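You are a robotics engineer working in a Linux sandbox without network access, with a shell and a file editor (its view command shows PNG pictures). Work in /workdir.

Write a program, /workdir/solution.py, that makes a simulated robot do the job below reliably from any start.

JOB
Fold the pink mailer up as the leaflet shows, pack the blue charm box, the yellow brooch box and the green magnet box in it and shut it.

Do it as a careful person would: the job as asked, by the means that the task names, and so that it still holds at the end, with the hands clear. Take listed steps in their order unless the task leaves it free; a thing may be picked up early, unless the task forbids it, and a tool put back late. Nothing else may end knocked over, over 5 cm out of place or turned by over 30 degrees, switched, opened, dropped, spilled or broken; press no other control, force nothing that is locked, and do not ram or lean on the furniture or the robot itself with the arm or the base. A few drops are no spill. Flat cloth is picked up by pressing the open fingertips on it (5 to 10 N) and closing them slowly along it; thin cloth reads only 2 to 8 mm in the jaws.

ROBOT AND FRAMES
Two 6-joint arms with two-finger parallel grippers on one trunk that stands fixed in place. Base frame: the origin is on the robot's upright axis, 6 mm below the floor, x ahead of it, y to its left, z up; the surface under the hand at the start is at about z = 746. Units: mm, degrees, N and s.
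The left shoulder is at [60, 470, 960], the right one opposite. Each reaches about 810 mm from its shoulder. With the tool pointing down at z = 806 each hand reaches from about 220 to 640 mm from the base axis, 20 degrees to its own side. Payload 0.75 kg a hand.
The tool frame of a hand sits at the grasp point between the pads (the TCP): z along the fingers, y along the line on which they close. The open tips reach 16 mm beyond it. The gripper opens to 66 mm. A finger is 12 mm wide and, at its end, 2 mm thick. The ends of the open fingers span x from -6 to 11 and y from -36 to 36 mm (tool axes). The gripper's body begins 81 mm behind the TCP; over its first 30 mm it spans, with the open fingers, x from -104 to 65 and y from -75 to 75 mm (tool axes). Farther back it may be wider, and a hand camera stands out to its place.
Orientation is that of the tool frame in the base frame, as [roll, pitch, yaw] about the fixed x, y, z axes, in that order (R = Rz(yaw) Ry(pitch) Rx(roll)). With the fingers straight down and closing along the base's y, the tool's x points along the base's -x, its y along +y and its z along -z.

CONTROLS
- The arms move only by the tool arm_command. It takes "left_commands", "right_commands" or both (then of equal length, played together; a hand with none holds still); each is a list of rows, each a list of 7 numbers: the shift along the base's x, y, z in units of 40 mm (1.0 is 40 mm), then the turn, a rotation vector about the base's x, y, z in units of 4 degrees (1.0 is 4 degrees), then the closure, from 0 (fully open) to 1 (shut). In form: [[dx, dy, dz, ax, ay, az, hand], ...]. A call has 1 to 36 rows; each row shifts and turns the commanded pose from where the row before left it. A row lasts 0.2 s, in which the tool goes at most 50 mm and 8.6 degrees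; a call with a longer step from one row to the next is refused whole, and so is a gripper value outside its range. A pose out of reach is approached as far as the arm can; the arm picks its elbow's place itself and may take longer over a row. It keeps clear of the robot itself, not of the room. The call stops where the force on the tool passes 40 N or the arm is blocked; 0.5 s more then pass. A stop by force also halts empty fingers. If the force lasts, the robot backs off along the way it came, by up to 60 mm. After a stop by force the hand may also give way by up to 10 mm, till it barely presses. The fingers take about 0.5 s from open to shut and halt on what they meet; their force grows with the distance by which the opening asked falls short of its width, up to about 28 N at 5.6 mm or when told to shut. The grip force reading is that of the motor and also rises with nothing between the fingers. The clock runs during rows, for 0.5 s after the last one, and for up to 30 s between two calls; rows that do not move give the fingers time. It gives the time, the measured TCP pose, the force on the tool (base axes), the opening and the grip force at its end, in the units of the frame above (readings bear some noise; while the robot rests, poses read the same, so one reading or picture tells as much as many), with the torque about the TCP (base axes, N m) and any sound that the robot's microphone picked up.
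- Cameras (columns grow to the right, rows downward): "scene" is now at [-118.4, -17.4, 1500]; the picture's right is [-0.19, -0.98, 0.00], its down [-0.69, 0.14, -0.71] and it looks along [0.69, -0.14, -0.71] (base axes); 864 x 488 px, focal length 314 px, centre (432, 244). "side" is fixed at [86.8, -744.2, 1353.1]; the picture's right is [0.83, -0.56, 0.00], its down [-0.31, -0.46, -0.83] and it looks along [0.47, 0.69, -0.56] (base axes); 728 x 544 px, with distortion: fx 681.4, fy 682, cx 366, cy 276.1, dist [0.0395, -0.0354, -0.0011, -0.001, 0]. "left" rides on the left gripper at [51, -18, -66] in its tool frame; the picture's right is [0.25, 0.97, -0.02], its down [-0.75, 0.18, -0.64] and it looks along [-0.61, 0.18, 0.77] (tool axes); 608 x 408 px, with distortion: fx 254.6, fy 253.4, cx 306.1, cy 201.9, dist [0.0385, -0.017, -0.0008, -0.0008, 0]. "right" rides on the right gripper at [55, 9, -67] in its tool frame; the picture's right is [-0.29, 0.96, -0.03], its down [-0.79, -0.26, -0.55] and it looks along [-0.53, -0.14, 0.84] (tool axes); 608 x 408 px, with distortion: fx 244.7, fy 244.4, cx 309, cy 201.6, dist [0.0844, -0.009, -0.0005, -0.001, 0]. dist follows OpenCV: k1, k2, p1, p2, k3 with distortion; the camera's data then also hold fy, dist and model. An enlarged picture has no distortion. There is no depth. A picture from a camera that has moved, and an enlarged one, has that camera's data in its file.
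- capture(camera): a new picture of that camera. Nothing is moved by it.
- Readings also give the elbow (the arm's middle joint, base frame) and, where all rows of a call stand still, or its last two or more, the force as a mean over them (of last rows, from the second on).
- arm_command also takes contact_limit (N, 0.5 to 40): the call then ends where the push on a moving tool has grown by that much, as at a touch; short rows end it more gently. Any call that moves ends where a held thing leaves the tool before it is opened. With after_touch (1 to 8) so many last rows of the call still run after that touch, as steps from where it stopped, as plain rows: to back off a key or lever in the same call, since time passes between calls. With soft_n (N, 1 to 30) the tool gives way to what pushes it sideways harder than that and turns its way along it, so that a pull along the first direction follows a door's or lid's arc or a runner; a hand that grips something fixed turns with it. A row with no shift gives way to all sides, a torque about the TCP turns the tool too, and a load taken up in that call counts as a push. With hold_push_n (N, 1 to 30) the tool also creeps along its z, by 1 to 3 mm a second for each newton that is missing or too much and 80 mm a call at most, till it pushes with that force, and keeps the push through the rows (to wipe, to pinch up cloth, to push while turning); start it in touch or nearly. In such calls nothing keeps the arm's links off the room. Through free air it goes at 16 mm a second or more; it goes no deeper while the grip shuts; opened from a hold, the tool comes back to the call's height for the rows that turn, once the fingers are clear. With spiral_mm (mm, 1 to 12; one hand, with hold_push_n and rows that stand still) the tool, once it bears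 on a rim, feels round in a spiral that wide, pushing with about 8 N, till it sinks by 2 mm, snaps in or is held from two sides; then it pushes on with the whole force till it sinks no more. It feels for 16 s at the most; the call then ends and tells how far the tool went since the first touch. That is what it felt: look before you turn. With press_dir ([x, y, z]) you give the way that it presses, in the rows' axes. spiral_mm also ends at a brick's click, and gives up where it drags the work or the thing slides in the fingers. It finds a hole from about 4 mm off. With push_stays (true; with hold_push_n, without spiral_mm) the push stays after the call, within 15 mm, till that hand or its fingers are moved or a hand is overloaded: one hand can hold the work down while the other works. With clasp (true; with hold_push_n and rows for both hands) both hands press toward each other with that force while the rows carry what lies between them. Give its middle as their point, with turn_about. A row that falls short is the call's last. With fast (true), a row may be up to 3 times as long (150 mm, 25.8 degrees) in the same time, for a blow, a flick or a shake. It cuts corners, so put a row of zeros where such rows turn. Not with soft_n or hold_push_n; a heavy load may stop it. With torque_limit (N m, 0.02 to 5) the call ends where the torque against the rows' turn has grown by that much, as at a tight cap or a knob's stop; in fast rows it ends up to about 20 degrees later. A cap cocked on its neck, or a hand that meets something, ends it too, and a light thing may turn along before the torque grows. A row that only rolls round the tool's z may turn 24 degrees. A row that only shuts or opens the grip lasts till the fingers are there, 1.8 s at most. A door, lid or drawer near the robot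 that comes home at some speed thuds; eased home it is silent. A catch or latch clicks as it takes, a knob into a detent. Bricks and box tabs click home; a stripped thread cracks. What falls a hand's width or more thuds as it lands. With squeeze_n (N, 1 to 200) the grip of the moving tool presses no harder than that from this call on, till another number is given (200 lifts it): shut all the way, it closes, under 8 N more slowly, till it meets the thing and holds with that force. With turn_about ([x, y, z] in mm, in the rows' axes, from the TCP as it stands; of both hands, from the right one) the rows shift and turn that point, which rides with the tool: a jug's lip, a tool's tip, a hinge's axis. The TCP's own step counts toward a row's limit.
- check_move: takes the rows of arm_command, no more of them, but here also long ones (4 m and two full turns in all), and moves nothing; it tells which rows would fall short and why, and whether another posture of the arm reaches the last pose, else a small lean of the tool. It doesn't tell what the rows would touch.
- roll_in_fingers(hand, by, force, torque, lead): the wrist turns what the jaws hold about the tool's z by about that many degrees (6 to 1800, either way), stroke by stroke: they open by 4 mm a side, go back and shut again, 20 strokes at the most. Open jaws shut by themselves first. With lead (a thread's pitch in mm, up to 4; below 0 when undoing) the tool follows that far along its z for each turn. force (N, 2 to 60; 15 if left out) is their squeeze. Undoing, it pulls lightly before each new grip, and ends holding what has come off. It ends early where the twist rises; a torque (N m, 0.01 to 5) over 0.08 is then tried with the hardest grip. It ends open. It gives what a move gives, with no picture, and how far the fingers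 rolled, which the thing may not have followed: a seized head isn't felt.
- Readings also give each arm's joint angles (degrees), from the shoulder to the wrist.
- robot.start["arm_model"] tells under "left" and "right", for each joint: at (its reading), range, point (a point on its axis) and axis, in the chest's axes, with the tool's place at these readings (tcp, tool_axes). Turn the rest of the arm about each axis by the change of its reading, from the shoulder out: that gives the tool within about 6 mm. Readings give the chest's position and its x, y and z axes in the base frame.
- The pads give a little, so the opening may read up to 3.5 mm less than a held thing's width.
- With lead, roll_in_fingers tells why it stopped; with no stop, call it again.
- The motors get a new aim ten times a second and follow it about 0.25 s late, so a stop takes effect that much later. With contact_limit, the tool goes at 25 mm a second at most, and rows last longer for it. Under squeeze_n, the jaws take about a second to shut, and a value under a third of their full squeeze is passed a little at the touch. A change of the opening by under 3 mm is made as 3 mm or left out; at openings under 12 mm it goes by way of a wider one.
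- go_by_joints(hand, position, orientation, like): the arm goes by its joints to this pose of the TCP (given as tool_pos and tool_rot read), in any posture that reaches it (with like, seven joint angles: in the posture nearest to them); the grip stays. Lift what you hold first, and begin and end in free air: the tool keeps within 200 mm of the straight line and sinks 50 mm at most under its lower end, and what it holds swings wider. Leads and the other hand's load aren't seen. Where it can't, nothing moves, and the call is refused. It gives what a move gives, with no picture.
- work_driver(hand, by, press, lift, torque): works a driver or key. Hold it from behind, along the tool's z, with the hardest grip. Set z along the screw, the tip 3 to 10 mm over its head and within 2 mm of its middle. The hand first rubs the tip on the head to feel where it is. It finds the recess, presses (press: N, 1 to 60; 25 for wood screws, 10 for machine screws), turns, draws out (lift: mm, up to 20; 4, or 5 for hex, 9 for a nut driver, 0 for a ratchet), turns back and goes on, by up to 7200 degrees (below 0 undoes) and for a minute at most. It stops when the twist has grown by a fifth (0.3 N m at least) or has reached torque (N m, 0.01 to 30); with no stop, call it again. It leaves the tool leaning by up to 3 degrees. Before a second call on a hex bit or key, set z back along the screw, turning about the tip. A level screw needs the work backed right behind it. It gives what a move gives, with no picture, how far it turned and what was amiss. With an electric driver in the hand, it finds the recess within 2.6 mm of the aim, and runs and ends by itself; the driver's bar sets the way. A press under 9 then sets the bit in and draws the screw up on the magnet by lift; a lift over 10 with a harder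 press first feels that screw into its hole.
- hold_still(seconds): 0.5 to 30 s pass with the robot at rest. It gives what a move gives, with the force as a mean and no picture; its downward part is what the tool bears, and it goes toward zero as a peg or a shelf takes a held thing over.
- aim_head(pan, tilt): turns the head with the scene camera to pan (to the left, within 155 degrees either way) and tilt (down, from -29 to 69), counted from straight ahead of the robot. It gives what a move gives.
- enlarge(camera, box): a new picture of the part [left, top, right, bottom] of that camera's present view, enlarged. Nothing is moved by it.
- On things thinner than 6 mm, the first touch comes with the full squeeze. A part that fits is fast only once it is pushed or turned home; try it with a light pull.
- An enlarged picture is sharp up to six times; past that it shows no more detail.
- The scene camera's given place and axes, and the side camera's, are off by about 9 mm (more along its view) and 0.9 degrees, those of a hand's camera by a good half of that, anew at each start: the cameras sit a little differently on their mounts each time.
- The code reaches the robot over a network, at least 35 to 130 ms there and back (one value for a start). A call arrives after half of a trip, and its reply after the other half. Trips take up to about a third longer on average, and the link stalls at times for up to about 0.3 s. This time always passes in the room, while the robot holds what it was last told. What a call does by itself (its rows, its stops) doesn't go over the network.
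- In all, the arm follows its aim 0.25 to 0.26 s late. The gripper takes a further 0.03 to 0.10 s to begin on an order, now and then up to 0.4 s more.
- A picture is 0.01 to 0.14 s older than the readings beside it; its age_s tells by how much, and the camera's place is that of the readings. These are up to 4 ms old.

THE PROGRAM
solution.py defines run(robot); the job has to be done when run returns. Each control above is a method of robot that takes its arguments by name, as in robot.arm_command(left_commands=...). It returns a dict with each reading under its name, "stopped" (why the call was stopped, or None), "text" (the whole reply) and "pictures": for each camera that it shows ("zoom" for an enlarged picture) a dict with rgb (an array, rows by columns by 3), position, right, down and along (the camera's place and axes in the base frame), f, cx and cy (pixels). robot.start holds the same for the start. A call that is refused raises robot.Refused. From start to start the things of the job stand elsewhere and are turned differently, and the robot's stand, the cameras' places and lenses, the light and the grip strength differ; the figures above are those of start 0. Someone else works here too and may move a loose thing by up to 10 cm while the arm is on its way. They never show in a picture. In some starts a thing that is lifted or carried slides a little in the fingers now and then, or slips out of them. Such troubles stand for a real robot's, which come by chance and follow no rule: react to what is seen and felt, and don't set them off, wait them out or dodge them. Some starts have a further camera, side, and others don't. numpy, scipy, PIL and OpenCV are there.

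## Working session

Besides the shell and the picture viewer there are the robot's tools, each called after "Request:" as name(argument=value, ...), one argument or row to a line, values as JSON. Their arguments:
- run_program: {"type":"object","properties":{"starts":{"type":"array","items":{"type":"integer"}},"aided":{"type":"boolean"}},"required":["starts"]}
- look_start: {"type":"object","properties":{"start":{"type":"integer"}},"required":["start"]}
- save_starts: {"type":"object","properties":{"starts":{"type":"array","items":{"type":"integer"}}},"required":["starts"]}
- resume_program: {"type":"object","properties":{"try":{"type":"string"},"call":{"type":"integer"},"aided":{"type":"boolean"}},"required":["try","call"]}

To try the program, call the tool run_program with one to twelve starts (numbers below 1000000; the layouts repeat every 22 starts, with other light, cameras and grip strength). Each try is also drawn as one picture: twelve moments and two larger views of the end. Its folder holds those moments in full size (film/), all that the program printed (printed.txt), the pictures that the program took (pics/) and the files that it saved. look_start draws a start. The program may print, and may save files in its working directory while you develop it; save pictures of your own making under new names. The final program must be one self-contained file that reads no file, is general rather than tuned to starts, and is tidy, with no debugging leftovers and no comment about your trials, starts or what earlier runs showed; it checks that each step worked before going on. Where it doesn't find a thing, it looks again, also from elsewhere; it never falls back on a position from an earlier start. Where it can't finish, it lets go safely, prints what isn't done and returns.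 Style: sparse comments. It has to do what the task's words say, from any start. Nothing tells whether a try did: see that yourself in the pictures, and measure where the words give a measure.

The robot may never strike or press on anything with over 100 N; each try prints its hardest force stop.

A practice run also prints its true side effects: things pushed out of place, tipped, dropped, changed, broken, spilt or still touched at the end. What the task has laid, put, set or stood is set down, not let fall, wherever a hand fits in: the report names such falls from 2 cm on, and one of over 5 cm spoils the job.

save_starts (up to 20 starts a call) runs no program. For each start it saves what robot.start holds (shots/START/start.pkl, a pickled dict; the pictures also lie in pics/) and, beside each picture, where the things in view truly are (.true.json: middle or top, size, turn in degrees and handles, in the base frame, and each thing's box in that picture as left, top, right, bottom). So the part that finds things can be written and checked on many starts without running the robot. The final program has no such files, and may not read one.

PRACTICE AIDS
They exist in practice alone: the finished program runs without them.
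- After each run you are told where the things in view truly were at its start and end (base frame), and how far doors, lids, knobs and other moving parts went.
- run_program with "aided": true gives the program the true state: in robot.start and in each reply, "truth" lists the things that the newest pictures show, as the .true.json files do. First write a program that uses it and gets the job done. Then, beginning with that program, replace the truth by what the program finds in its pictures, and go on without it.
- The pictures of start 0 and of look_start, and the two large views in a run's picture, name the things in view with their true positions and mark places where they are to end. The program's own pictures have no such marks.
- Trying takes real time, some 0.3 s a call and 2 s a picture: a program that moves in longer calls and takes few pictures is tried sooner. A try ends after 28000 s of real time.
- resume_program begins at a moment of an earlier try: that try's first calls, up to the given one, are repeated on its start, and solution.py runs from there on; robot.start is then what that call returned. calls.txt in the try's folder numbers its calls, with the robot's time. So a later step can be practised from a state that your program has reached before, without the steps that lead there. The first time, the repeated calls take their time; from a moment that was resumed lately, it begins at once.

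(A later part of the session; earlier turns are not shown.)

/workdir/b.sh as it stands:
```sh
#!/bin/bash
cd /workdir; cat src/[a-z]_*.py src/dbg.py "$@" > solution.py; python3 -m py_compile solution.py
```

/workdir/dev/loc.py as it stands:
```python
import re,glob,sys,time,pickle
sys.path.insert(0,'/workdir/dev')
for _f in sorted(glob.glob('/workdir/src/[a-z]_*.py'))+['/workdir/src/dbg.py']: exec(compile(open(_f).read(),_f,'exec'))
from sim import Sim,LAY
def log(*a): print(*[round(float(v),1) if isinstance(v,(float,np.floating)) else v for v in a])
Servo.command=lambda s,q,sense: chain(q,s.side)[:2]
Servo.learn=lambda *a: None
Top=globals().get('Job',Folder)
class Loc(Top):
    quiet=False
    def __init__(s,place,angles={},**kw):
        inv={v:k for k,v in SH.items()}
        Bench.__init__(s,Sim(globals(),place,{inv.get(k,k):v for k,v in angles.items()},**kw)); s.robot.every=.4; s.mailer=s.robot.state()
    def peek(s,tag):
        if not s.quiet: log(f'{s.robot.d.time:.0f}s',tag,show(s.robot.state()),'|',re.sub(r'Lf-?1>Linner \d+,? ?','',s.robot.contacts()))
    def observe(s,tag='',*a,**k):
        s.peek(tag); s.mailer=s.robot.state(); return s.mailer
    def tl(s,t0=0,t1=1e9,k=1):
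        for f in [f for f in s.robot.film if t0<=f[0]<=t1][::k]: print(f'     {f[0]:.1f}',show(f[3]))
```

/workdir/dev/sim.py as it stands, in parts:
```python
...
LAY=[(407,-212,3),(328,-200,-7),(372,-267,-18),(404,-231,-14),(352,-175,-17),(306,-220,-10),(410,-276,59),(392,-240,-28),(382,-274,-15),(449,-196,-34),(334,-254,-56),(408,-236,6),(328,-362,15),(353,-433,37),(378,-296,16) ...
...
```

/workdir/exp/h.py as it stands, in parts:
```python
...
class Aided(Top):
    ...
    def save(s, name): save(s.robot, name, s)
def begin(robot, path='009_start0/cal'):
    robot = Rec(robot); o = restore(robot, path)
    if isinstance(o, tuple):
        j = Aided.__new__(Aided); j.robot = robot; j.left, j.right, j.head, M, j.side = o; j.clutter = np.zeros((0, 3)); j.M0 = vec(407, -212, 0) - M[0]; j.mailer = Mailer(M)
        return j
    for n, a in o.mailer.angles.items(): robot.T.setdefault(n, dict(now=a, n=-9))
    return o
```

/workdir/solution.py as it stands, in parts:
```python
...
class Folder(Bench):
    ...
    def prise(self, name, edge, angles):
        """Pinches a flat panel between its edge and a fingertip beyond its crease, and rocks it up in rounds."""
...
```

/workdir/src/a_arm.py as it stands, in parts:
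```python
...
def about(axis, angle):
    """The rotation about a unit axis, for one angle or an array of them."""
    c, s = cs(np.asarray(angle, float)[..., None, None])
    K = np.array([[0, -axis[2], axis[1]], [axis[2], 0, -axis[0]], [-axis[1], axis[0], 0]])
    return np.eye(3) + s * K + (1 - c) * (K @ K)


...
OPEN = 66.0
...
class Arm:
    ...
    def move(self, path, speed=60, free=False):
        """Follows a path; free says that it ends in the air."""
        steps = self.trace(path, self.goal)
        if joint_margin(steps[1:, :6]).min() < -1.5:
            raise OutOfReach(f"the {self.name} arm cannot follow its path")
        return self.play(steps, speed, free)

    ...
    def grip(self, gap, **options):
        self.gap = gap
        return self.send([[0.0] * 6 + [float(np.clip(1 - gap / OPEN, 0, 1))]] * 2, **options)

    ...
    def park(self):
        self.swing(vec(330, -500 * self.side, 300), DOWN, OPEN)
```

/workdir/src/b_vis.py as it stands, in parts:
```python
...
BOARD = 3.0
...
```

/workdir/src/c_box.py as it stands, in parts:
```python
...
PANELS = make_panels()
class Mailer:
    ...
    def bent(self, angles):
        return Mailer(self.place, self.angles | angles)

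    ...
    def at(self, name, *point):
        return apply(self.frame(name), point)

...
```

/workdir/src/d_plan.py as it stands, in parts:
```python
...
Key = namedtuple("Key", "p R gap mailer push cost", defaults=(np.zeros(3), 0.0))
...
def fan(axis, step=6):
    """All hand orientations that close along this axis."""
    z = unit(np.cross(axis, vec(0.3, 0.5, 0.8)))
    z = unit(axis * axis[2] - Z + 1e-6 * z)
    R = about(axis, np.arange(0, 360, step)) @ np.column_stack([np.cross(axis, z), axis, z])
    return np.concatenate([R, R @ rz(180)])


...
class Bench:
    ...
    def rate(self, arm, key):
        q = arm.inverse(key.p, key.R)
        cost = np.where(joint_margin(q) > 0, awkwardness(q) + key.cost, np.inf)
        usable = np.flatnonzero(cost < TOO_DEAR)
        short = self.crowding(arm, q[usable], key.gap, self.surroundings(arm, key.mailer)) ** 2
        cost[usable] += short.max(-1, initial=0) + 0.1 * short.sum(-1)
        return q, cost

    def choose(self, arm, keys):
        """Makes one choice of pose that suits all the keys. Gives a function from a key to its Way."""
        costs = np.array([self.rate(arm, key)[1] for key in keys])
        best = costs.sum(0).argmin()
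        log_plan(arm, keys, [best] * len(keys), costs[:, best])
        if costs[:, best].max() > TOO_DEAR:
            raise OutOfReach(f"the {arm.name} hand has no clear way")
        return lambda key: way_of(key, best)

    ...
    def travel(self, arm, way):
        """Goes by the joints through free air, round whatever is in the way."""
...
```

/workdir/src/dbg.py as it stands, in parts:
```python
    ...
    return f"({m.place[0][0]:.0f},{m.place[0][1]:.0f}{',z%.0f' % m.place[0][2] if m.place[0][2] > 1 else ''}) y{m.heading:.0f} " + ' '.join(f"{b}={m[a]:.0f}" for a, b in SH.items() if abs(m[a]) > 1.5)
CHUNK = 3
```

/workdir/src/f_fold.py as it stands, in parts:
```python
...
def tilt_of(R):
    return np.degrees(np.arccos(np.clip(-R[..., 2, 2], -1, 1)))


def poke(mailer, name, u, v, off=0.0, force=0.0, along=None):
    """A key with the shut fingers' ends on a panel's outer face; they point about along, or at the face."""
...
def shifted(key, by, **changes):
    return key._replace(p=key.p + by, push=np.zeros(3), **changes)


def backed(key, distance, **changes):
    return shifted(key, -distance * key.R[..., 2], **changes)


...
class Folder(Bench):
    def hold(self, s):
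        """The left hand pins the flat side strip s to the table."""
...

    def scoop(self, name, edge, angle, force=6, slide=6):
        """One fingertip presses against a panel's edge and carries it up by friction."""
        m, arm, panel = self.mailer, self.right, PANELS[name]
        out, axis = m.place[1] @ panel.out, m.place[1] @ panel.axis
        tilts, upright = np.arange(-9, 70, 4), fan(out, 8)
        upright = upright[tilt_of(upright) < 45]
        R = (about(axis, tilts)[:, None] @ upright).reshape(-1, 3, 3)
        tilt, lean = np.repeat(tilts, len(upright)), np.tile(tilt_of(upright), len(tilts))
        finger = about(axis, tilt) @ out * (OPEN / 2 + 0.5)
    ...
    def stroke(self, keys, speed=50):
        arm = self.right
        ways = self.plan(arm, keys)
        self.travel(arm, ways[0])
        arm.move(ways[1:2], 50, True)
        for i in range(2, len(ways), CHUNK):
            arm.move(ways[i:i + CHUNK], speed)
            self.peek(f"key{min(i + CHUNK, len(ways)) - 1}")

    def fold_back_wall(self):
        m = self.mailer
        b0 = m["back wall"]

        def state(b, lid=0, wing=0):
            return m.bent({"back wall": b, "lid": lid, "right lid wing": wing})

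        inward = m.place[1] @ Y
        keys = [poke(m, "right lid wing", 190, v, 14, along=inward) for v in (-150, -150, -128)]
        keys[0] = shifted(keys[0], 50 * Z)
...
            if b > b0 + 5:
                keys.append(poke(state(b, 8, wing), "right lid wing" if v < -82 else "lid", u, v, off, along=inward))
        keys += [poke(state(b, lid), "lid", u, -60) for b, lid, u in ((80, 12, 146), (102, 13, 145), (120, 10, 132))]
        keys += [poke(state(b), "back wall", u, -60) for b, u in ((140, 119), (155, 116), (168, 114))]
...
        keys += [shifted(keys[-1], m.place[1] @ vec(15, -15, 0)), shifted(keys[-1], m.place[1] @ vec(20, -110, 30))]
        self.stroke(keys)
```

```bash
cd /workdir && python3 - <<'EOF'
s=open('src/f_fold.py').read()
b=s.index('    def scoop(')
s=s[:b]+'''    def prise(self, name, edge, angle):
        """Pinches a low panel between its edge and a fingertip beyond its crease, and rocks it up."""
        m, arm, panel = self.mailer, self.right, PANELS[name]
        out, axis = m.place[1] @ panel.out, m.place[1] @ panel.axis
        R = fan(out, 5)
        cost, raised = tilt_of(R) ** 2 / 15, 5.2 * np.abs(R[:, 2, :1]) * Z
        outer = m.bent({name: max(0, m[name] - 7)}).at(name, *edge, -BOARD / 2)
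        start = np.degrees(np.arcsin((outer[2] - BOARD) / 67))
        inner = outer - about(axis, start) @ out * 67

        def beside(distance, height, tilt=start - 4.5, force=0):
            T = about(axis, tilt)
            return Key(outer + raised + out * distance + height * Z - T @ out * 33.5, T @ R, OPEN, m, -force * Z, cost)

        def rocked(tilt, force=17, gap=50):
            T = about(axis, tilt)
            return Key(inner + raised + T @ out * 32, T @ R, gap, m.bent({name: max(tilt, 0)}), -force * Z, cost)

        rocking = [rocked(tilt) for tilt in np.linspace(start + 2, angle, 7)]
        pick = self.choose(arm, [beside(6, 45), beside(6, 0)] + rocking)
        self.travel(arm, pick(beside(6, 45)))
        arm.move([pick(beside(6, 22))], 50, True)
        arm.move([pick(beside(6, 13))], 25, True)
        arm.move(map(pick, [beside(6 if m[name] < 2 else 3, -0.5, force=1), beside(-2, -0.5, force=1),
                            beside(-1, -0.5, start, 1), beside(-0.5, -0.5, start, 17)]), 14)
        arm.grip(50, squeeze_n=10)
        arm.move(map(pick, rocking), 60)
        self.peek("prised")
        gap = min(OPEN, arm.width + 5)
        arm.grip(gap, squeeze_n=200)
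        arm.move([pick(rocked(angle, 0, gap)), pick(backed(rocked(angle, 0, gap), 40))], 40)

'''+s[b:]
open('src/f_fold.py','w').write(s)
s=open('src/d_plan.py').read()
s=s.replace('''        costs = np.array([self.rate(arm, key)[1] for key in keys])
        best = costs.sum(0).argmin()
''','''        q, costs = map(np.array, zip(*(self.rate(arm, key) for key in keys)))
        motion = (np.diff(q, axis=0) ** 2).sum((0, 2)) / 200 + ((q[0] - arm.goal) ** 2).sum(1) / 5000
        best = (costs.sum(0) + motion).argmin()
''')
open('src/d_plan.py','w').write(s)
EOF
cat > /tmp/t.py <<'EOF'
exec(open('/workdir/dev/loc.py').read())
j=Loc(LAY[0]); t=time.time(); VERB=0; CHUNK=4
j.hold(1); j.observe('held')
for a in (28,45,52): j.prise('back wall',(117,-101),a); j.observe('p1')
VERB=1
j.fold_back_wall(); j.observe('B')
EOF
python3 /tmp/t.py
cat > exp/e.py <<'EOF'
def run(robot):
    j = begin(robot)
    j.right.park()
    j.hold(1); j.observe('held')
    for i in range(5):
        b = j.mailer['back wall']
        if b > 24: break
        j.prise('back wall',(117,-101),28 if b < 2 else 45 if b < 10 else 54); j.observe('p')
    j.save('p')
    if j.mailer['back wall'] > 18: j.fold_back_wall(); j.observe('B'); j.save('B')
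EOF
./b.sh exp/h.py exp/e.py
```

```text
10s held (407,-212) y3 Lt=-2 | 
25s prised (402,-212) y2 B=27 lid=-3 | Rf-1>table 15, Rf1>Router 27, Rf-1>Rback ear 17, Rf1>Rback ear 30
29s p1 (401,-212) y1 B=2 lid=-3 Lt=-2 | Rf1>Rback ear 32, Rf-1>Rback ear 20, Rf1>Router 39
45s prised (395,-211) y-0 B=47 lid=-2 | Rf-1>table 15, Rf1>Router 29, Rf-1>Rback ear 19, Rf1>Rback ear 32
49s p1 (387,-211) y-3 B=14 lid=-3 Lt=-2 Rbe=5 | Rf1>Rback ear 52, Rf-1>Rback ear 20, Rf1>Router 60
66s prised (381,-210) y-4 B=63 lid=-3 Rbe=-4 Rw=-3 | Rf-1>Rlid wing 3, Rf-1>Rback ear 18, Rf1>Router 23, Rf1>Rback ear 26, Rf-1>back 1
70s p1 (380,-210) y-5 B=24 lid=-3 Lt=-2 Rbe=5 | Rf-1>Rlid wing 13, Rf1>Rback ear 19, Rf-1>Rback ear 15, Rf1>Router 40
   plan r 70@-95 63@-98 63@-98 77@-80 84@-70 84@-70 77@-60 63@-44 56@-36 49@-26 42@-14 42@-14 42@-14 42@-14 42@-14 49@-26 49@-26 49@-26 49@-26 56@-36
83s key5 (378,-209,z8) y-5 B=55 lid=7 Lfe=5 Lo=5 Lt=-2 Li=2 Rbe=5 Ro=-2 | Rf1>Rlid wing 4, Rf1>lid 4
86s key9 (373,-208) y-7 B=129 lid=5 Lt=-2 Li=2 Rbe=6 | Rf1>lid 2, Rf-1>lid 6, Rf-1>back 6
88s key13 (373,-208) y-7 B=141 lid=5 Lbe=-24 Lt=-2 Li=2 Rbe=-23 | Rf-1>back 19, Rf1>back 5
91s key17 (371,-208) y-8 B=77 lid=2 Lbe=-10 Lt=-2 Rbe=-9 | Rf1>back 3, Rf-1>back 8, 
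95s key19 (371,-208) y-7 B=77 lid=2 Lbe=-10 Lt=-2 Rbe=-9 | 
95s B (371,-208) y-7 B=77 lid=2 Lbe=-10 Lt=-2 Rbe=-9 | 
```

```bash
cd /workdir && cat >> src/f_fold.py <<'EOF'
    def fold_front_wall(self):
        m, name = self.mailer, "front wall"

        def at(angle, off=0.0, force=0.0, r=54):
            return poke(m.bent({name: angle}), name, -56.5 - r, 30, off, force)

        start = at(m[name], 14, r=75)
        keys = [shifted(start, 40 * Z), start, at(m[name], 14)]
        keys += [at(a, np.clip((70 - a) / 6, 0, 8)) for a in np.linspace(m[name] + 10, 168, 9)] + [at(177, 0, 8)]
        keys += [at(a) for a in (160, 135, 110, 85)]
        self.stroke(keys + [at(80, 6), shifted(at(80, 10), 50 * Z)])


EOF
python3 - <<'EOF'
s=open('/workdir/src/f_fold.py').read()
s=s.replace("        self.stroke(keys)\n\n\n","        self.stroke(keys)\n\n")
s=s.replace('return poke(m.bent({name: angle}), name, -56.5 - r, 30, off, force)','return poke(m.bent({name: angle}), name, -56.5 - r, 30, off, force, m.place[1] @ X if angle < 80 else None)')
open('/workdir/src/f_fold.py','w').write(s)
EOF
cat > /tmp/t.py <<'EOF'
exec(open('/workdir/dev/loc.py').read())
j=Loc(LAY[0],dict(B=80)); t=time.time(); VERB=1; CHUNK=4
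j.hold(1); j.observe('held')
for a in (30,45): j.prise('front wall',(-119.5,35),a); j.observe('p1')
j.fold_front_wall(); j.observe('B')
EOF
python3 /tmp/t.py
cat >> exp/e.py <<'EOF'
    for i in range(3):
        b = j.mailer['front wall']
        if b > 18: break
        j.prise('front wall',(-119.5,35),30 if b < 5 else 42); j.observe('f')
    j.save('f')
    j.fold_front_wall(); j.observe('F'); j.save('F')
EOF
sed -i 's/^CHUNK = 3/CHUNK = 5/' src/dbg.py; python3 - <<'EOF'
s=open('/workdir/src/f_fold.py').read()
s=s.replace('''        for i in range(2, len(ways), CHUNK):
            arm.move(ways[i:i + CHUNK], speed)
            self.peek(f"key{min(i + CHUNK, len(ways)) - 1}")
''','''        part = []
        for i, way in list(enumerate(ways))[2:]:
            part.append(way)
            if len(part) == CHUNK or way.push.any() or i == len(ways) - 1:
                arm.move(part, speed)
                self.peek(f"key{i}")
                part = []
''')
open('/workdir/src/f_fold.py','w').write(s)
EOF
./b.sh exp/h.py exp/e.py
```

```text
   plan l 42@93 42@93 42@93 42@93
10s held (407,-212) y3 B=79 | 
   plan r 7@-177 7@-177 1@-177 4@3 10@3 15@3 20@3 25@3 30@3
23s prised (409,-211) y3 F=32 B=79 Lt=-2 | Rf1>table 9, Rf-1>front 23, Rf-1>bottom 12, Rf1>front 17
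27s p1 (410,-211) y4 F=10 B=79 | Rf1>front 32, Rf-1>front 22, Rf-1>bottom 3
   plan r 35@-93:82 35@-93:82 35@-83:82 36@-73:82 38@-64:82 41@-57:82 45@-50:82 50@-45:82 55@-41:350
41s prised (411,-211) y4 F=59 B=77 lid=-2 Lt=-2 | Rf1>front 17, Rf-1>bottom 19, Rf-1>front 15
45s p1 (411,-211) y4 F=27 B=75 lid=-3 Lt=-2 | Rf1>front 23, Rf-1>front 12, Rf-1>bottom 24, Rwrist>lid 0, Rwrist>Rlid wing 0
   plan r 42@144:36 28@148:57 28@169:59 35@-171:29 42@-173 49@180 49@180 49@180 49@180 49@180 49@180 49@180 49@180 49@180 49@180 49@180 49@180 49@180 56@180
   travel short 15.6
58s key5 (417,-209,z8) y5 F=59 B=79 Lo=-3 Lt=2 Li=3 Ro=-2 | Rwrist>lid 1, Rwrist>tuck flap 1, Rf1>front 6, Rf-1>front 4
61s key9 (426,-208) y8 F=122 B=79 Lt=-2 Li=2 | Rf1>front 4, 
63s key13 (439,-205) y11 F=135 B=79 Lfe=-18 Rfe=-18 | Rf1>front 21, Rf-1>front 7
66s key17 (440,-205) y11 F=80 B=79 Lfe=-18 Lt=-2 Rfe=-18 | Rf1>front 6, 
68s key18 (440,-205) y11 F=80 B=79 Lfe=-18 Rfe=-18 | 
68s B (440,-205) y11 F=80 B=79 Lfe=-18 Rfe=-18 | 
```

```bash
cd /workdir; ls; wc -l src/*.py exp/*.py dev/*.py; cat src/f_fold.py; cat exp/h.py exp/e.py
```

```text
__pycache__
b.sh
dev
exp
l.sh
pics
runs
s.sh
shots
solution.py
src
start0
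  301 src/a_arm.py
  308 src/b_vis.py
   91 src/c_box.py
  145 src/d_plan.py
   59 src/dbg.py
  161 src/f_fold.py
   28 src/kin0.py
   16 src/vis0.py
   35 exp/cal.py
   16 exp/e.py
   13 exp/e1.py
   14 exp/e2.py
   57 exp/e3.py
   21 exp/e4.py
   24 exp/e5.py
   27 exp/e6.py
   15 exp/e7.py
   37 exp/e8.py
   25 exp/h.py
   25 exp/t2.py
   16 dev/a1.py
   20 dev/a2.py
   47 dev/a3.py
   33 dev/a4.py
   49 dev/a5.py
   20 dev/a6.py
    5 dev/a7.py
    8 dev/a8.py
   16 dev/a9.py
   12 dev/g.py
   19 dev/loc.py
   11 dev/plan22.py
   96 dev/sim.py
   23 dev/util.py
 1793 total
# ---------------------------------------------------------------- handling card

def tilt_of(R):
    return np.degrees(np.arccos(np.clip(-R[..., 2, 2], -1, 1)))


def poke(mailer, name, u, v, off=0.0, force=0.0, along=None):
    """A key with the shut fingers' ends on a panel's outer face; they point about along, or at the face."""
    n = mailer.normal(name)
    reach = np.abs(n @ ATTITUDES) @ vec(5.2, 2, 0)
    p = mailer.at(name, u, v, -BOARD / 2 - off) - reach[:, None] * n
    p[:, 2] = np.maximum(p[:, 2], np.abs(ATTITUDES[:, 2]) @ vec(5.2, 2, 0))
    z = ATTITUDES[..., 2]
    cost = 3 * (1 - z @ n) + 1e3 * (z @ n < 0) if along is None else 150 * (1 - z @ along) ** 2
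    return Key(p, ATTITUDES, 0, mailer, force * n, cost)


def hover(mailer, p, gap=0):
    return Key(p, ATTITUDES, gap, mailer)


def shifted(key, by, **changes):
    return key._replace(p=key.p + by, push=np.zeros(3), **changes)


def backed(key, distance, **changes):
    return shifted(key, -distance * key.R[..., 2], **changes)


def sprung(angle):
    """Where a crease comes to rest after a fold this far."""
    return 0.6 * angle - 9


class Folder(Bench):
    def hold(self, s):
        """The left hand pins the flat side strip s to the table."""
        m, arm = self.mailer, self.left
        turns, spots = range(-36, 37, 6), (180, 190, 200, 208)
        R = np.concatenate([fan(rz(t) @ m.place[1] @ X) for v in spots for t in turns])
        v, t = np.repeat([(v, t) for v in spots for t in turns], len(R) // len(spots) // len(turns), axis=0).T
        cost = (v - 180) / 4 + np.abs(t) / 10 + 1e3 * (v + 33 * cs(np.abs(t))[1] > 216) + np.abs(tilt_of(R) - 45) / 5
        key = Key(apply(m.place, np.c_[0 * v, s * v, BOARD + 5.2 * np.abs(R[:, 2, 0])]), R, OPEN, m, -22 * Z, cost)
        keys = [shifted(key, 45 * Z), shifted(key, 10 * Z), shifted(key, 0 * Z), key]
        ways = list(map(self.choose(arm, keys), keys))
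        self.travel(arm, ways[0])
        arm.move(ways[1:2], 50, True)
        arm.move(ways[2:], 25)

    def prise(self, name, edge, angle):
        """Pinches a low panel between its edge and a fingertip beyond its crease, and rocks it up."""
        m, arm, panel = self.mailer, self.right, PANELS[name]
        out, axis = m.place[1] @ panel.out, m.place[1] @ panel.axis
        R = fan(out, 5)
        cost, raised = tilt_of(R) ** 2 / 15, 5.2 * np.abs(R[:, 2, :1]) * Z
        outer = m.bent({name: max(0, m[name] - 7)}).at(name, *edge, -BOARD / 2)
        start = np.degrees(np.arcsin((outer[2] - BOARD) / 67))
        inner = outer - about(axis, start) @ out * 67

        def beside(distance, height, tilt=start - 4.5, force=0):
            T = about(axis, tilt)
            return Key(outer + raised + out * distance + height * Z - T @ out * 33.5, T @ R, OPEN, m, -force * Z, cost)

        def rocked(tilt, force=17, gap=50):
            T = about(axis, tilt)
            return Key(inner + raised + T @ out * 32, T @ R, gap, m.bent({name: max(tilt, 0)}), -force * Z, cost)

        rocking = [rocked(tilt) for tilt in np.linspace(start + 2, angle, 7)]
        pick = self.choose(arm, [beside(6, 45), beside(6, 0)] + rocking)
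        self.travel(arm, pick(beside(6, 45)))
        arm.move([pick(beside(6, 22))], 50, True)
        arm.move([pick(beside(6, 13))], 25, True)
        arm.move(map(pick, [beside(6 if m[name] < 2 else 3, -0.5, force=1), beside(-2, -0.5, force=1),
                            beside(-1, -0.5, start, 1), beside(-0.5, -0.5, start, 17)]), 14)
        arm.grip(50, squeeze_n=10)
        arm.move(map(pick, rocking), 60)
        self.peek("prised")
        gap = min(OPEN, arm.width + 5)
        arm.grip(gap, squeeze_n=200)
        arm.move([pick(rocked(angle, 0, gap)), pick(backed(rocked(angle, 0, gap), 40))], 40)

    def scoop(self, name, edge, angle, force=6, slide=6):
        """One fingertip presses against a panel's edge and carries it up by friction."""
        m, arm, panel = self.mailer, self.right, PANELS[name]
        out, axis = m.place[1] @ panel.out, m.place[1] @ panel.axis
        tilts, upright = np.arange(-9, 70, 4), fan(out, 8)
        upright = upright[tilt_of(upright) < 45]
        R = (about(axis, tilts)[:, None] @ upright).reshape(-1, 3, 3)
        tilt, lean = np.repeat(tilts, len(upright)), np.tile(tilt_of(upright), len(tilts))
        finger = about(axis, tilt) @ out * (OPEN / 2 + 0.5)
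        corner = m.at(name, *edge, -BOARD / 2)
        depth = np.clip(corner[2], 0, 8) + 0.7

        def key(a, clear=0.0, push=0.0):
            state = m.bent({name: a})
            p = state.at(name, *edge, -BOARD / 2) + depth * R[..., 2] - finger + out * clear
            cost = (tilt + 9) / 5 + lean ** 2 / (10 + 5 * max(a, 0)) + 1e3 * (tilt > max(a - 15, -9))
            return Key(p, R, OPEN, state, -push * about(axis, a) @ out, cost)

        start = m[name]
        keys = [shifted(key(start, 6), height * Z) for height in (45 + depth, 16 + depth, 7 + depth, 0)]
        keys += [key(start + (angle - start) * t, -2 - slide * min(1, 2 * t), force) for t in np.linspace(0, 1, 9)]
        keys += [key(start + (angle - start) * t, -slide, force * t) for t in (0.8, 0.6)]
        keys += [shifted(keys[-1], 6 * out), backed(shifted(keys[-1], 6 * out), 45)]
        ways = self.plan(arm, keys)
        self.travel(arm, ways[0])
        arm.move(ways[1:2], 50, True)
        arm.move(ways[2:3], 25, True)
        arm.move(ways[3:5], 14)
        self.peek("edge")
        for i in range(5, 13, CHUNK):
            arm.move(ways[i:min(13, i + CHUNK)], 40)
            self.peek("scooped")
        arm.move(ways[13:], 40)

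    def stroke(self, keys, speed=50):
        arm = self.right
        ways = self.plan(arm, keys)
        self.travel(arm, ways[0])
        arm.move(ways[1:2], 50, True)
        part = []
        for i, way in list(enumerate(ways))[2:]:
            part.append(way)
            if len(part) == CHUNK or way.push.any() or i == len(ways) - 1:
                arm.move(part, speed)
                self.peek(f"key{i}")
                part = []

    def fold_back_wall(self):
        m = self.mailer
        b0 = m["back wall"]

        def state(b, lid=0, wing=0):
            return m.bent({"back wall": b, "lid": lid, "right lid wing": wing})

        inward = m.place[1] @ Y
        keys = [poke(m, "right lid wing", 190, v, 14, along=inward) for v in (-150, -150, -128)]
        keys[0] = shifted(keys[0], 50 * Z)
        for b, u, v, off, wing in ((20, 182, -115, 10, 15), (32, 168, -92, 4, 20), (46, 155, -70, 0, 10), (62, 148, -65, 0, 0)):
            if b > b0 + 5:
                keys.append(poke(state(b, 8, wing), "right lid wing" if v < -82 else "lid", u, v, off, along=inward))
        keys += [poke(state(b, lid), "lid", u, -60) for b, lid, u in ((80, 12, 146), (102, 13, 145), (120, 10, 132))]
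        keys += [poke(state(b), "back wall", u, -60) for b, u in ((140, 119), (155, 116), (168, 114))]
        keys.append(poke(state(177), "back wall", 114, -60, 0, 6))
        keys += [poke(state(b), "back wall", 114, -60) for b in (160, 140, 120, 100, 84)]
        keys += [shifted(keys[-1], m.place[1] @ vec(15, -15, 0)), shifted(keys[-1], m.place[1] @ vec(20, -110, 30))]
        self.stroke(keys)

    def fold_front_wall(self):
        m, name = self.mailer, "front wall"

        def at(angle, off=0.0, force=0.0, r=54):
            return poke(m.bent({name: angle}), name, -56.5 - r, 30, off, force, m.place[1] @ X if angle < 80 else None)

        start = at(m[name], 14, r=75)
        keys = [shifted(start, 40 * Z), start, at(m[name], 14)]
        keys += [at(a, np.clip((70 - a) / 6, 0, 8)) for a in np.linspace(m[name] + 10, 168, 9)] + [at(177, 0, 8)]
        keys += [at(a) for a in (160, 135, 110, 85)]
        self.stroke(keys + [at(80, 6), shifted(at(80, 10), 50 * Z)])


Top = globals().get('Job', Folder)
class Aided(Top):
    def true_state(s):
        T = s.robot.T; m = T['pink mailer']
        yaw = m['yaw'] + 90
        for n, a in (('front wall', -90), ('back wall', 90), ('left outer wall', 0), ('right outer wall', 180)):
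            if n in T and T[n]['n'] >= s.robot.n - 2 and abs(wrap(bearing(T[n]['axis'][1], T[n]['axis'][0]) + a - yaw)) > 90: yaw += 180
        return Mailer((vec(*m['centre'][:2], 0) - s.M0, rz(yaw)), {n: T[n]['now'] for n in SH if n in T})
    def peek(s, tag, pic=True):
        if pic: snap(s.robot, s.side, s.mailer.place[0] + 70 * Z, 200, tag.replace(' ', '_'))
        log(f'{s.robot.t:.0f}s', tag, show(s.true_state()), 't', s.robot.T['pink mailer']['tilt'], 'w', s.right.width, '?', *[b for a, b in SH.items() if s.robot.T.get(a, {'n': -9})['n'] < s.robot.n - 1])
    def observe(s, tag='', *a, **k):
        c = s.mailer.place[0]; v = s.head.zoom(np.r_[s.mailer.corners(), c + 150 * np.array([X, -X, Y, -Y, Z * 1.6 + X * .6])])
        s.peek(tag); s.mailer = s.true_state()
        pickle.dump(dict(rgb=np.uint8(v.rgb), frame=v.frame, focal=v.focal, centre=v.centre, place=s.mailer.place, angles=s.mailer.angles,
                         balls=[arm_balls(a, a.joints, a.width)[:2] for a in (s.left, s.right)]), open(f'v{s.robot.n:03d}.pkl', 'wb'))
        return s.mailer
    def save(s, name): save(s.robot, name, s)
def begin(robot, path='009_start0/cal'):
    robot = Rec(robot); o = restore(robot, path)
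    if isinstance(o, tuple):
        j = Aided.__new__(Aided); j.robot = robot; j.left, j.right, j.head, M, j.side = o; j.clutter = np.zeros((0, 3)); j.M0 = vec(407, -212, 0) - M[0]; j.mailer = Mailer(M)
        return j
    for n, a in o.mailer.angles.items(): robot.T.setdefault(n, dict(now=a, n=-9))
    return o
def run(robot):
    j = begin(robot)
    j.right.park()
    j.hold(1); j.observe('held')
    for i in range(5):
        b = j.mailer['back wall']
        if b > 24: break
        j.prise('back wall',(117,-101),28 if b < 2 else 45 if b < 10 else 54); j.observe('p')
    j.save('p')
    if j.mailer['back wall'] > 18: j.fold_back_wall(); j.observe('B'); j.save('B')
    for i in range(3):
        b = j.mailer['front wall']
        if b > 18: break
        j.prise('front wall',(-119.5,35),30 if b < 5 else 42); j.observe('f')
    j.save('f')
    j.fold_front_wall(); j.observe('F'); j.save('F')
```

Request:
resume_program(
  try="009_start0",
  call=46,
  aided=true,
)

```text
start 0: the program crashed; ended at 268 s after 62 calls; force stops 1, the hardest at 40 N; side effects: mailer right side is still touched; mailer left inner is still touched; picture: runs/028_start0/film.png
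truly, at the start (base frame, mm): pink mailer middle [407.0, -212.0, 747.0], turned -87.0 degrees; blue charm box middle [514.0, 93.0, 759.0], turned -51.0 degrees; pink mailer inside top [411.0, -212.0, 749.0], turned -87.0 degrees; yellow brooch box middle [340.0, 71.0, 759.0], turned -22.0 degrees; green magnet box middle [420.0, 90.0, 759.0], turned 131.0 degrees; white order tray middle [423.0, 79.0, 752.0], turned -85.0 degrees; pink mailer left inner wall middle [397.0, -18.0, 747.0], turned to 0.0 degrees (shut 90.0, open 0.0); pink mailer left wall top middle [398.0, -52.0, 747.0], turned to 0.0 degrees (shut 90.0, open 0.0); pink mailer left outer wall middle [400.0, -87.0, 747.0], turned to -0.0 degrees (shut 90.0, open 0.0); pink mailer left front ear middle [314.0, -102.0, 747.0], turned to -0.0 degrees (shut 90.0, open 0.0); pink mailer front wall middle [320.0, -217.0, 747.0], turned to 0.0 degrees (shut 90.0, open 0.0); pink mailer left back ear middle [487.0, -92.0, 747.0], turned to 0.0 degrees (shut 90.0, open 0.0); apple doll arm middle [542.0, 261.0, 767.0], turned -87.0 degrees; pink mailer right front ear middle [327.0, -332.0, 747.0], turned to -0.0 degrees (shut 90.0, open 0.0); pink mailer right outer wall middle [414.0, -337.0, 747.0], turned to -0.0 degrees (shut 90.0, open 0.0); pink mailer back wall middle [495.0, -207.0, 747.0], turned to -0.0 degrees (shut 90.0, open 0.0)
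truly, at the end (base frame, mm): pink mailer middle [347.0, -237.0, 778.0], turned -104.0 degrees; blue charm box middle [514.0, 93.0, 759.0], turned -51.0 degrees; pink mailer inside top [351.0, -238.0, 779.0], turned -104.0 degrees; yellow brooch box middle [340.0, 71.0, 759.0], turned -22.0 degrees; green magnet box middle [420.0, 90.0, 759.0], turned 131.0 degrees; pink mailer left inner wall middle [395.0, -52.0, 747.0], turned to 5.5 degrees (shut 90.0, open 0.0); pink mailer right back ear middle [402.0, -364.0, 813.0], turned to 1.4 degrees (shut 90.0, open 0.0); pink mailer left wall top middle [386.0, -85.0, 748.0], turned to 4.5 degrees (shut 90.0, open 0.0); pink mailer right outer wall middle [317.0, -356.0, 798.0], turned to -9.8 degrees (shut 90.0, open 0.0); pink mailer left outer wall middle [378.0, -118.0, 753.0], turned to 1.8 degrees (shut 90.0, open 0.0); pink mailer right wall top middle [308.0, -390.0, 799.0], turned to 0.1 degrees (shut 90.0, open 0.0); pink mailer back wall middle [431.0, -256.0, 790.0], turned to 22.0 degrees (shut 90.0, open 0.0); pink mailer right lid wing middle [485.0, -369.0, 842.0], turned to -0.8 degrees (shut 90.0, open 0.0); white order tray middle [423.0, 79.0, 752.0], turned -85.0 degrees; pink mailer right inner wall middle [300.0, -423.0, 801.0], turned to -0.0 degrees (shut 90.0, open 0.0); pink mailer left front ear middle [291.0, -106.0, 755.0], turned to 0.7 degrees (shut 90.0, open 0.0)
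truly, parts that move: pink mailer left inner wall turns from 90 (shut) to 0 (open) degrees: 0 at the start, 0 to 5.5 on the way, 5.5 at the end; pink mailer left wall top turns from 90 (shut) to 0 (open) degrees: 0 at the start, -0.4 to 4.5 on the way, 4.5 at the end; pink mailer left outer wall turns from 90 (shut) to 0 (open) degrees: -0 at the start, -0.7 to 2.2 on the way, 1.8 at the end; pink mailer left front ear turns from 90 (shut) to 0 (open) degrees: -0 at the start, -0 to 0.7 on the way, 0.7 at the end; pink mailer front wall turns from 90 (shut) to 0 (open) degrees: 0 at the start, 0 to 0 on the way, 0 at the end; pink mailer left back ear turns from 90 (shut) to 0 (open) degrees: 0 at the start, 0 to 0 on the way, -0 at the end; pink mailer right front ear turns from 90 (shut) to 0 (open) degrees: -0 at the start, -0 to -0 on the way, -0 at the end; pink mailer right outer wall turns from 90 (shut) to 0 (open) degrees: -0 at the start, -9.8 to 1.1 on the way, -9.8 at the end
Traceback (most recent call last):
  File "solution.py", line 1100, in run
    if j.mailer['back wall'] > 18: j.fold_back_wall(); j.observe('B'); j.save('B')
                                   ~~~~~~~~~~~~~~~~^^
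  File "solution.py", line 992, in fold_back_wall
    self.stroke(keys)
    ~~~~~~~~~~~^^^^^^
  File "solution.py", line 964, in stroke
    self.travel(arm, ways[0])
    ~~~~~~~~~~~^^^^^^^^^^^^^^
  File "solution.py", line 843, in travel
    arm.play(np.c_[steps, extra], 180, True)
    ~~~~~~~~^^^^^^^^^^^^^^^^^^^^^^^^^^^^^^^^
  File "solution.py", line 254, in play
    heard += self.send(part.tolist())
             ~~~~~~~~~^^^^^^^^^^^^^^^
  File "solution.py", line 272, in send
    raise Trouble(f"the {self.name} arm was stopped: {self.reply['stopped'] or 'out of reach'}")
<run_path>.Trouble: the right arm was stopped: stopped in row 6 (right hand): the force on the tool passed its limit at 40 N (the readings are from after the stop); the commanded pose is now the measured one
```

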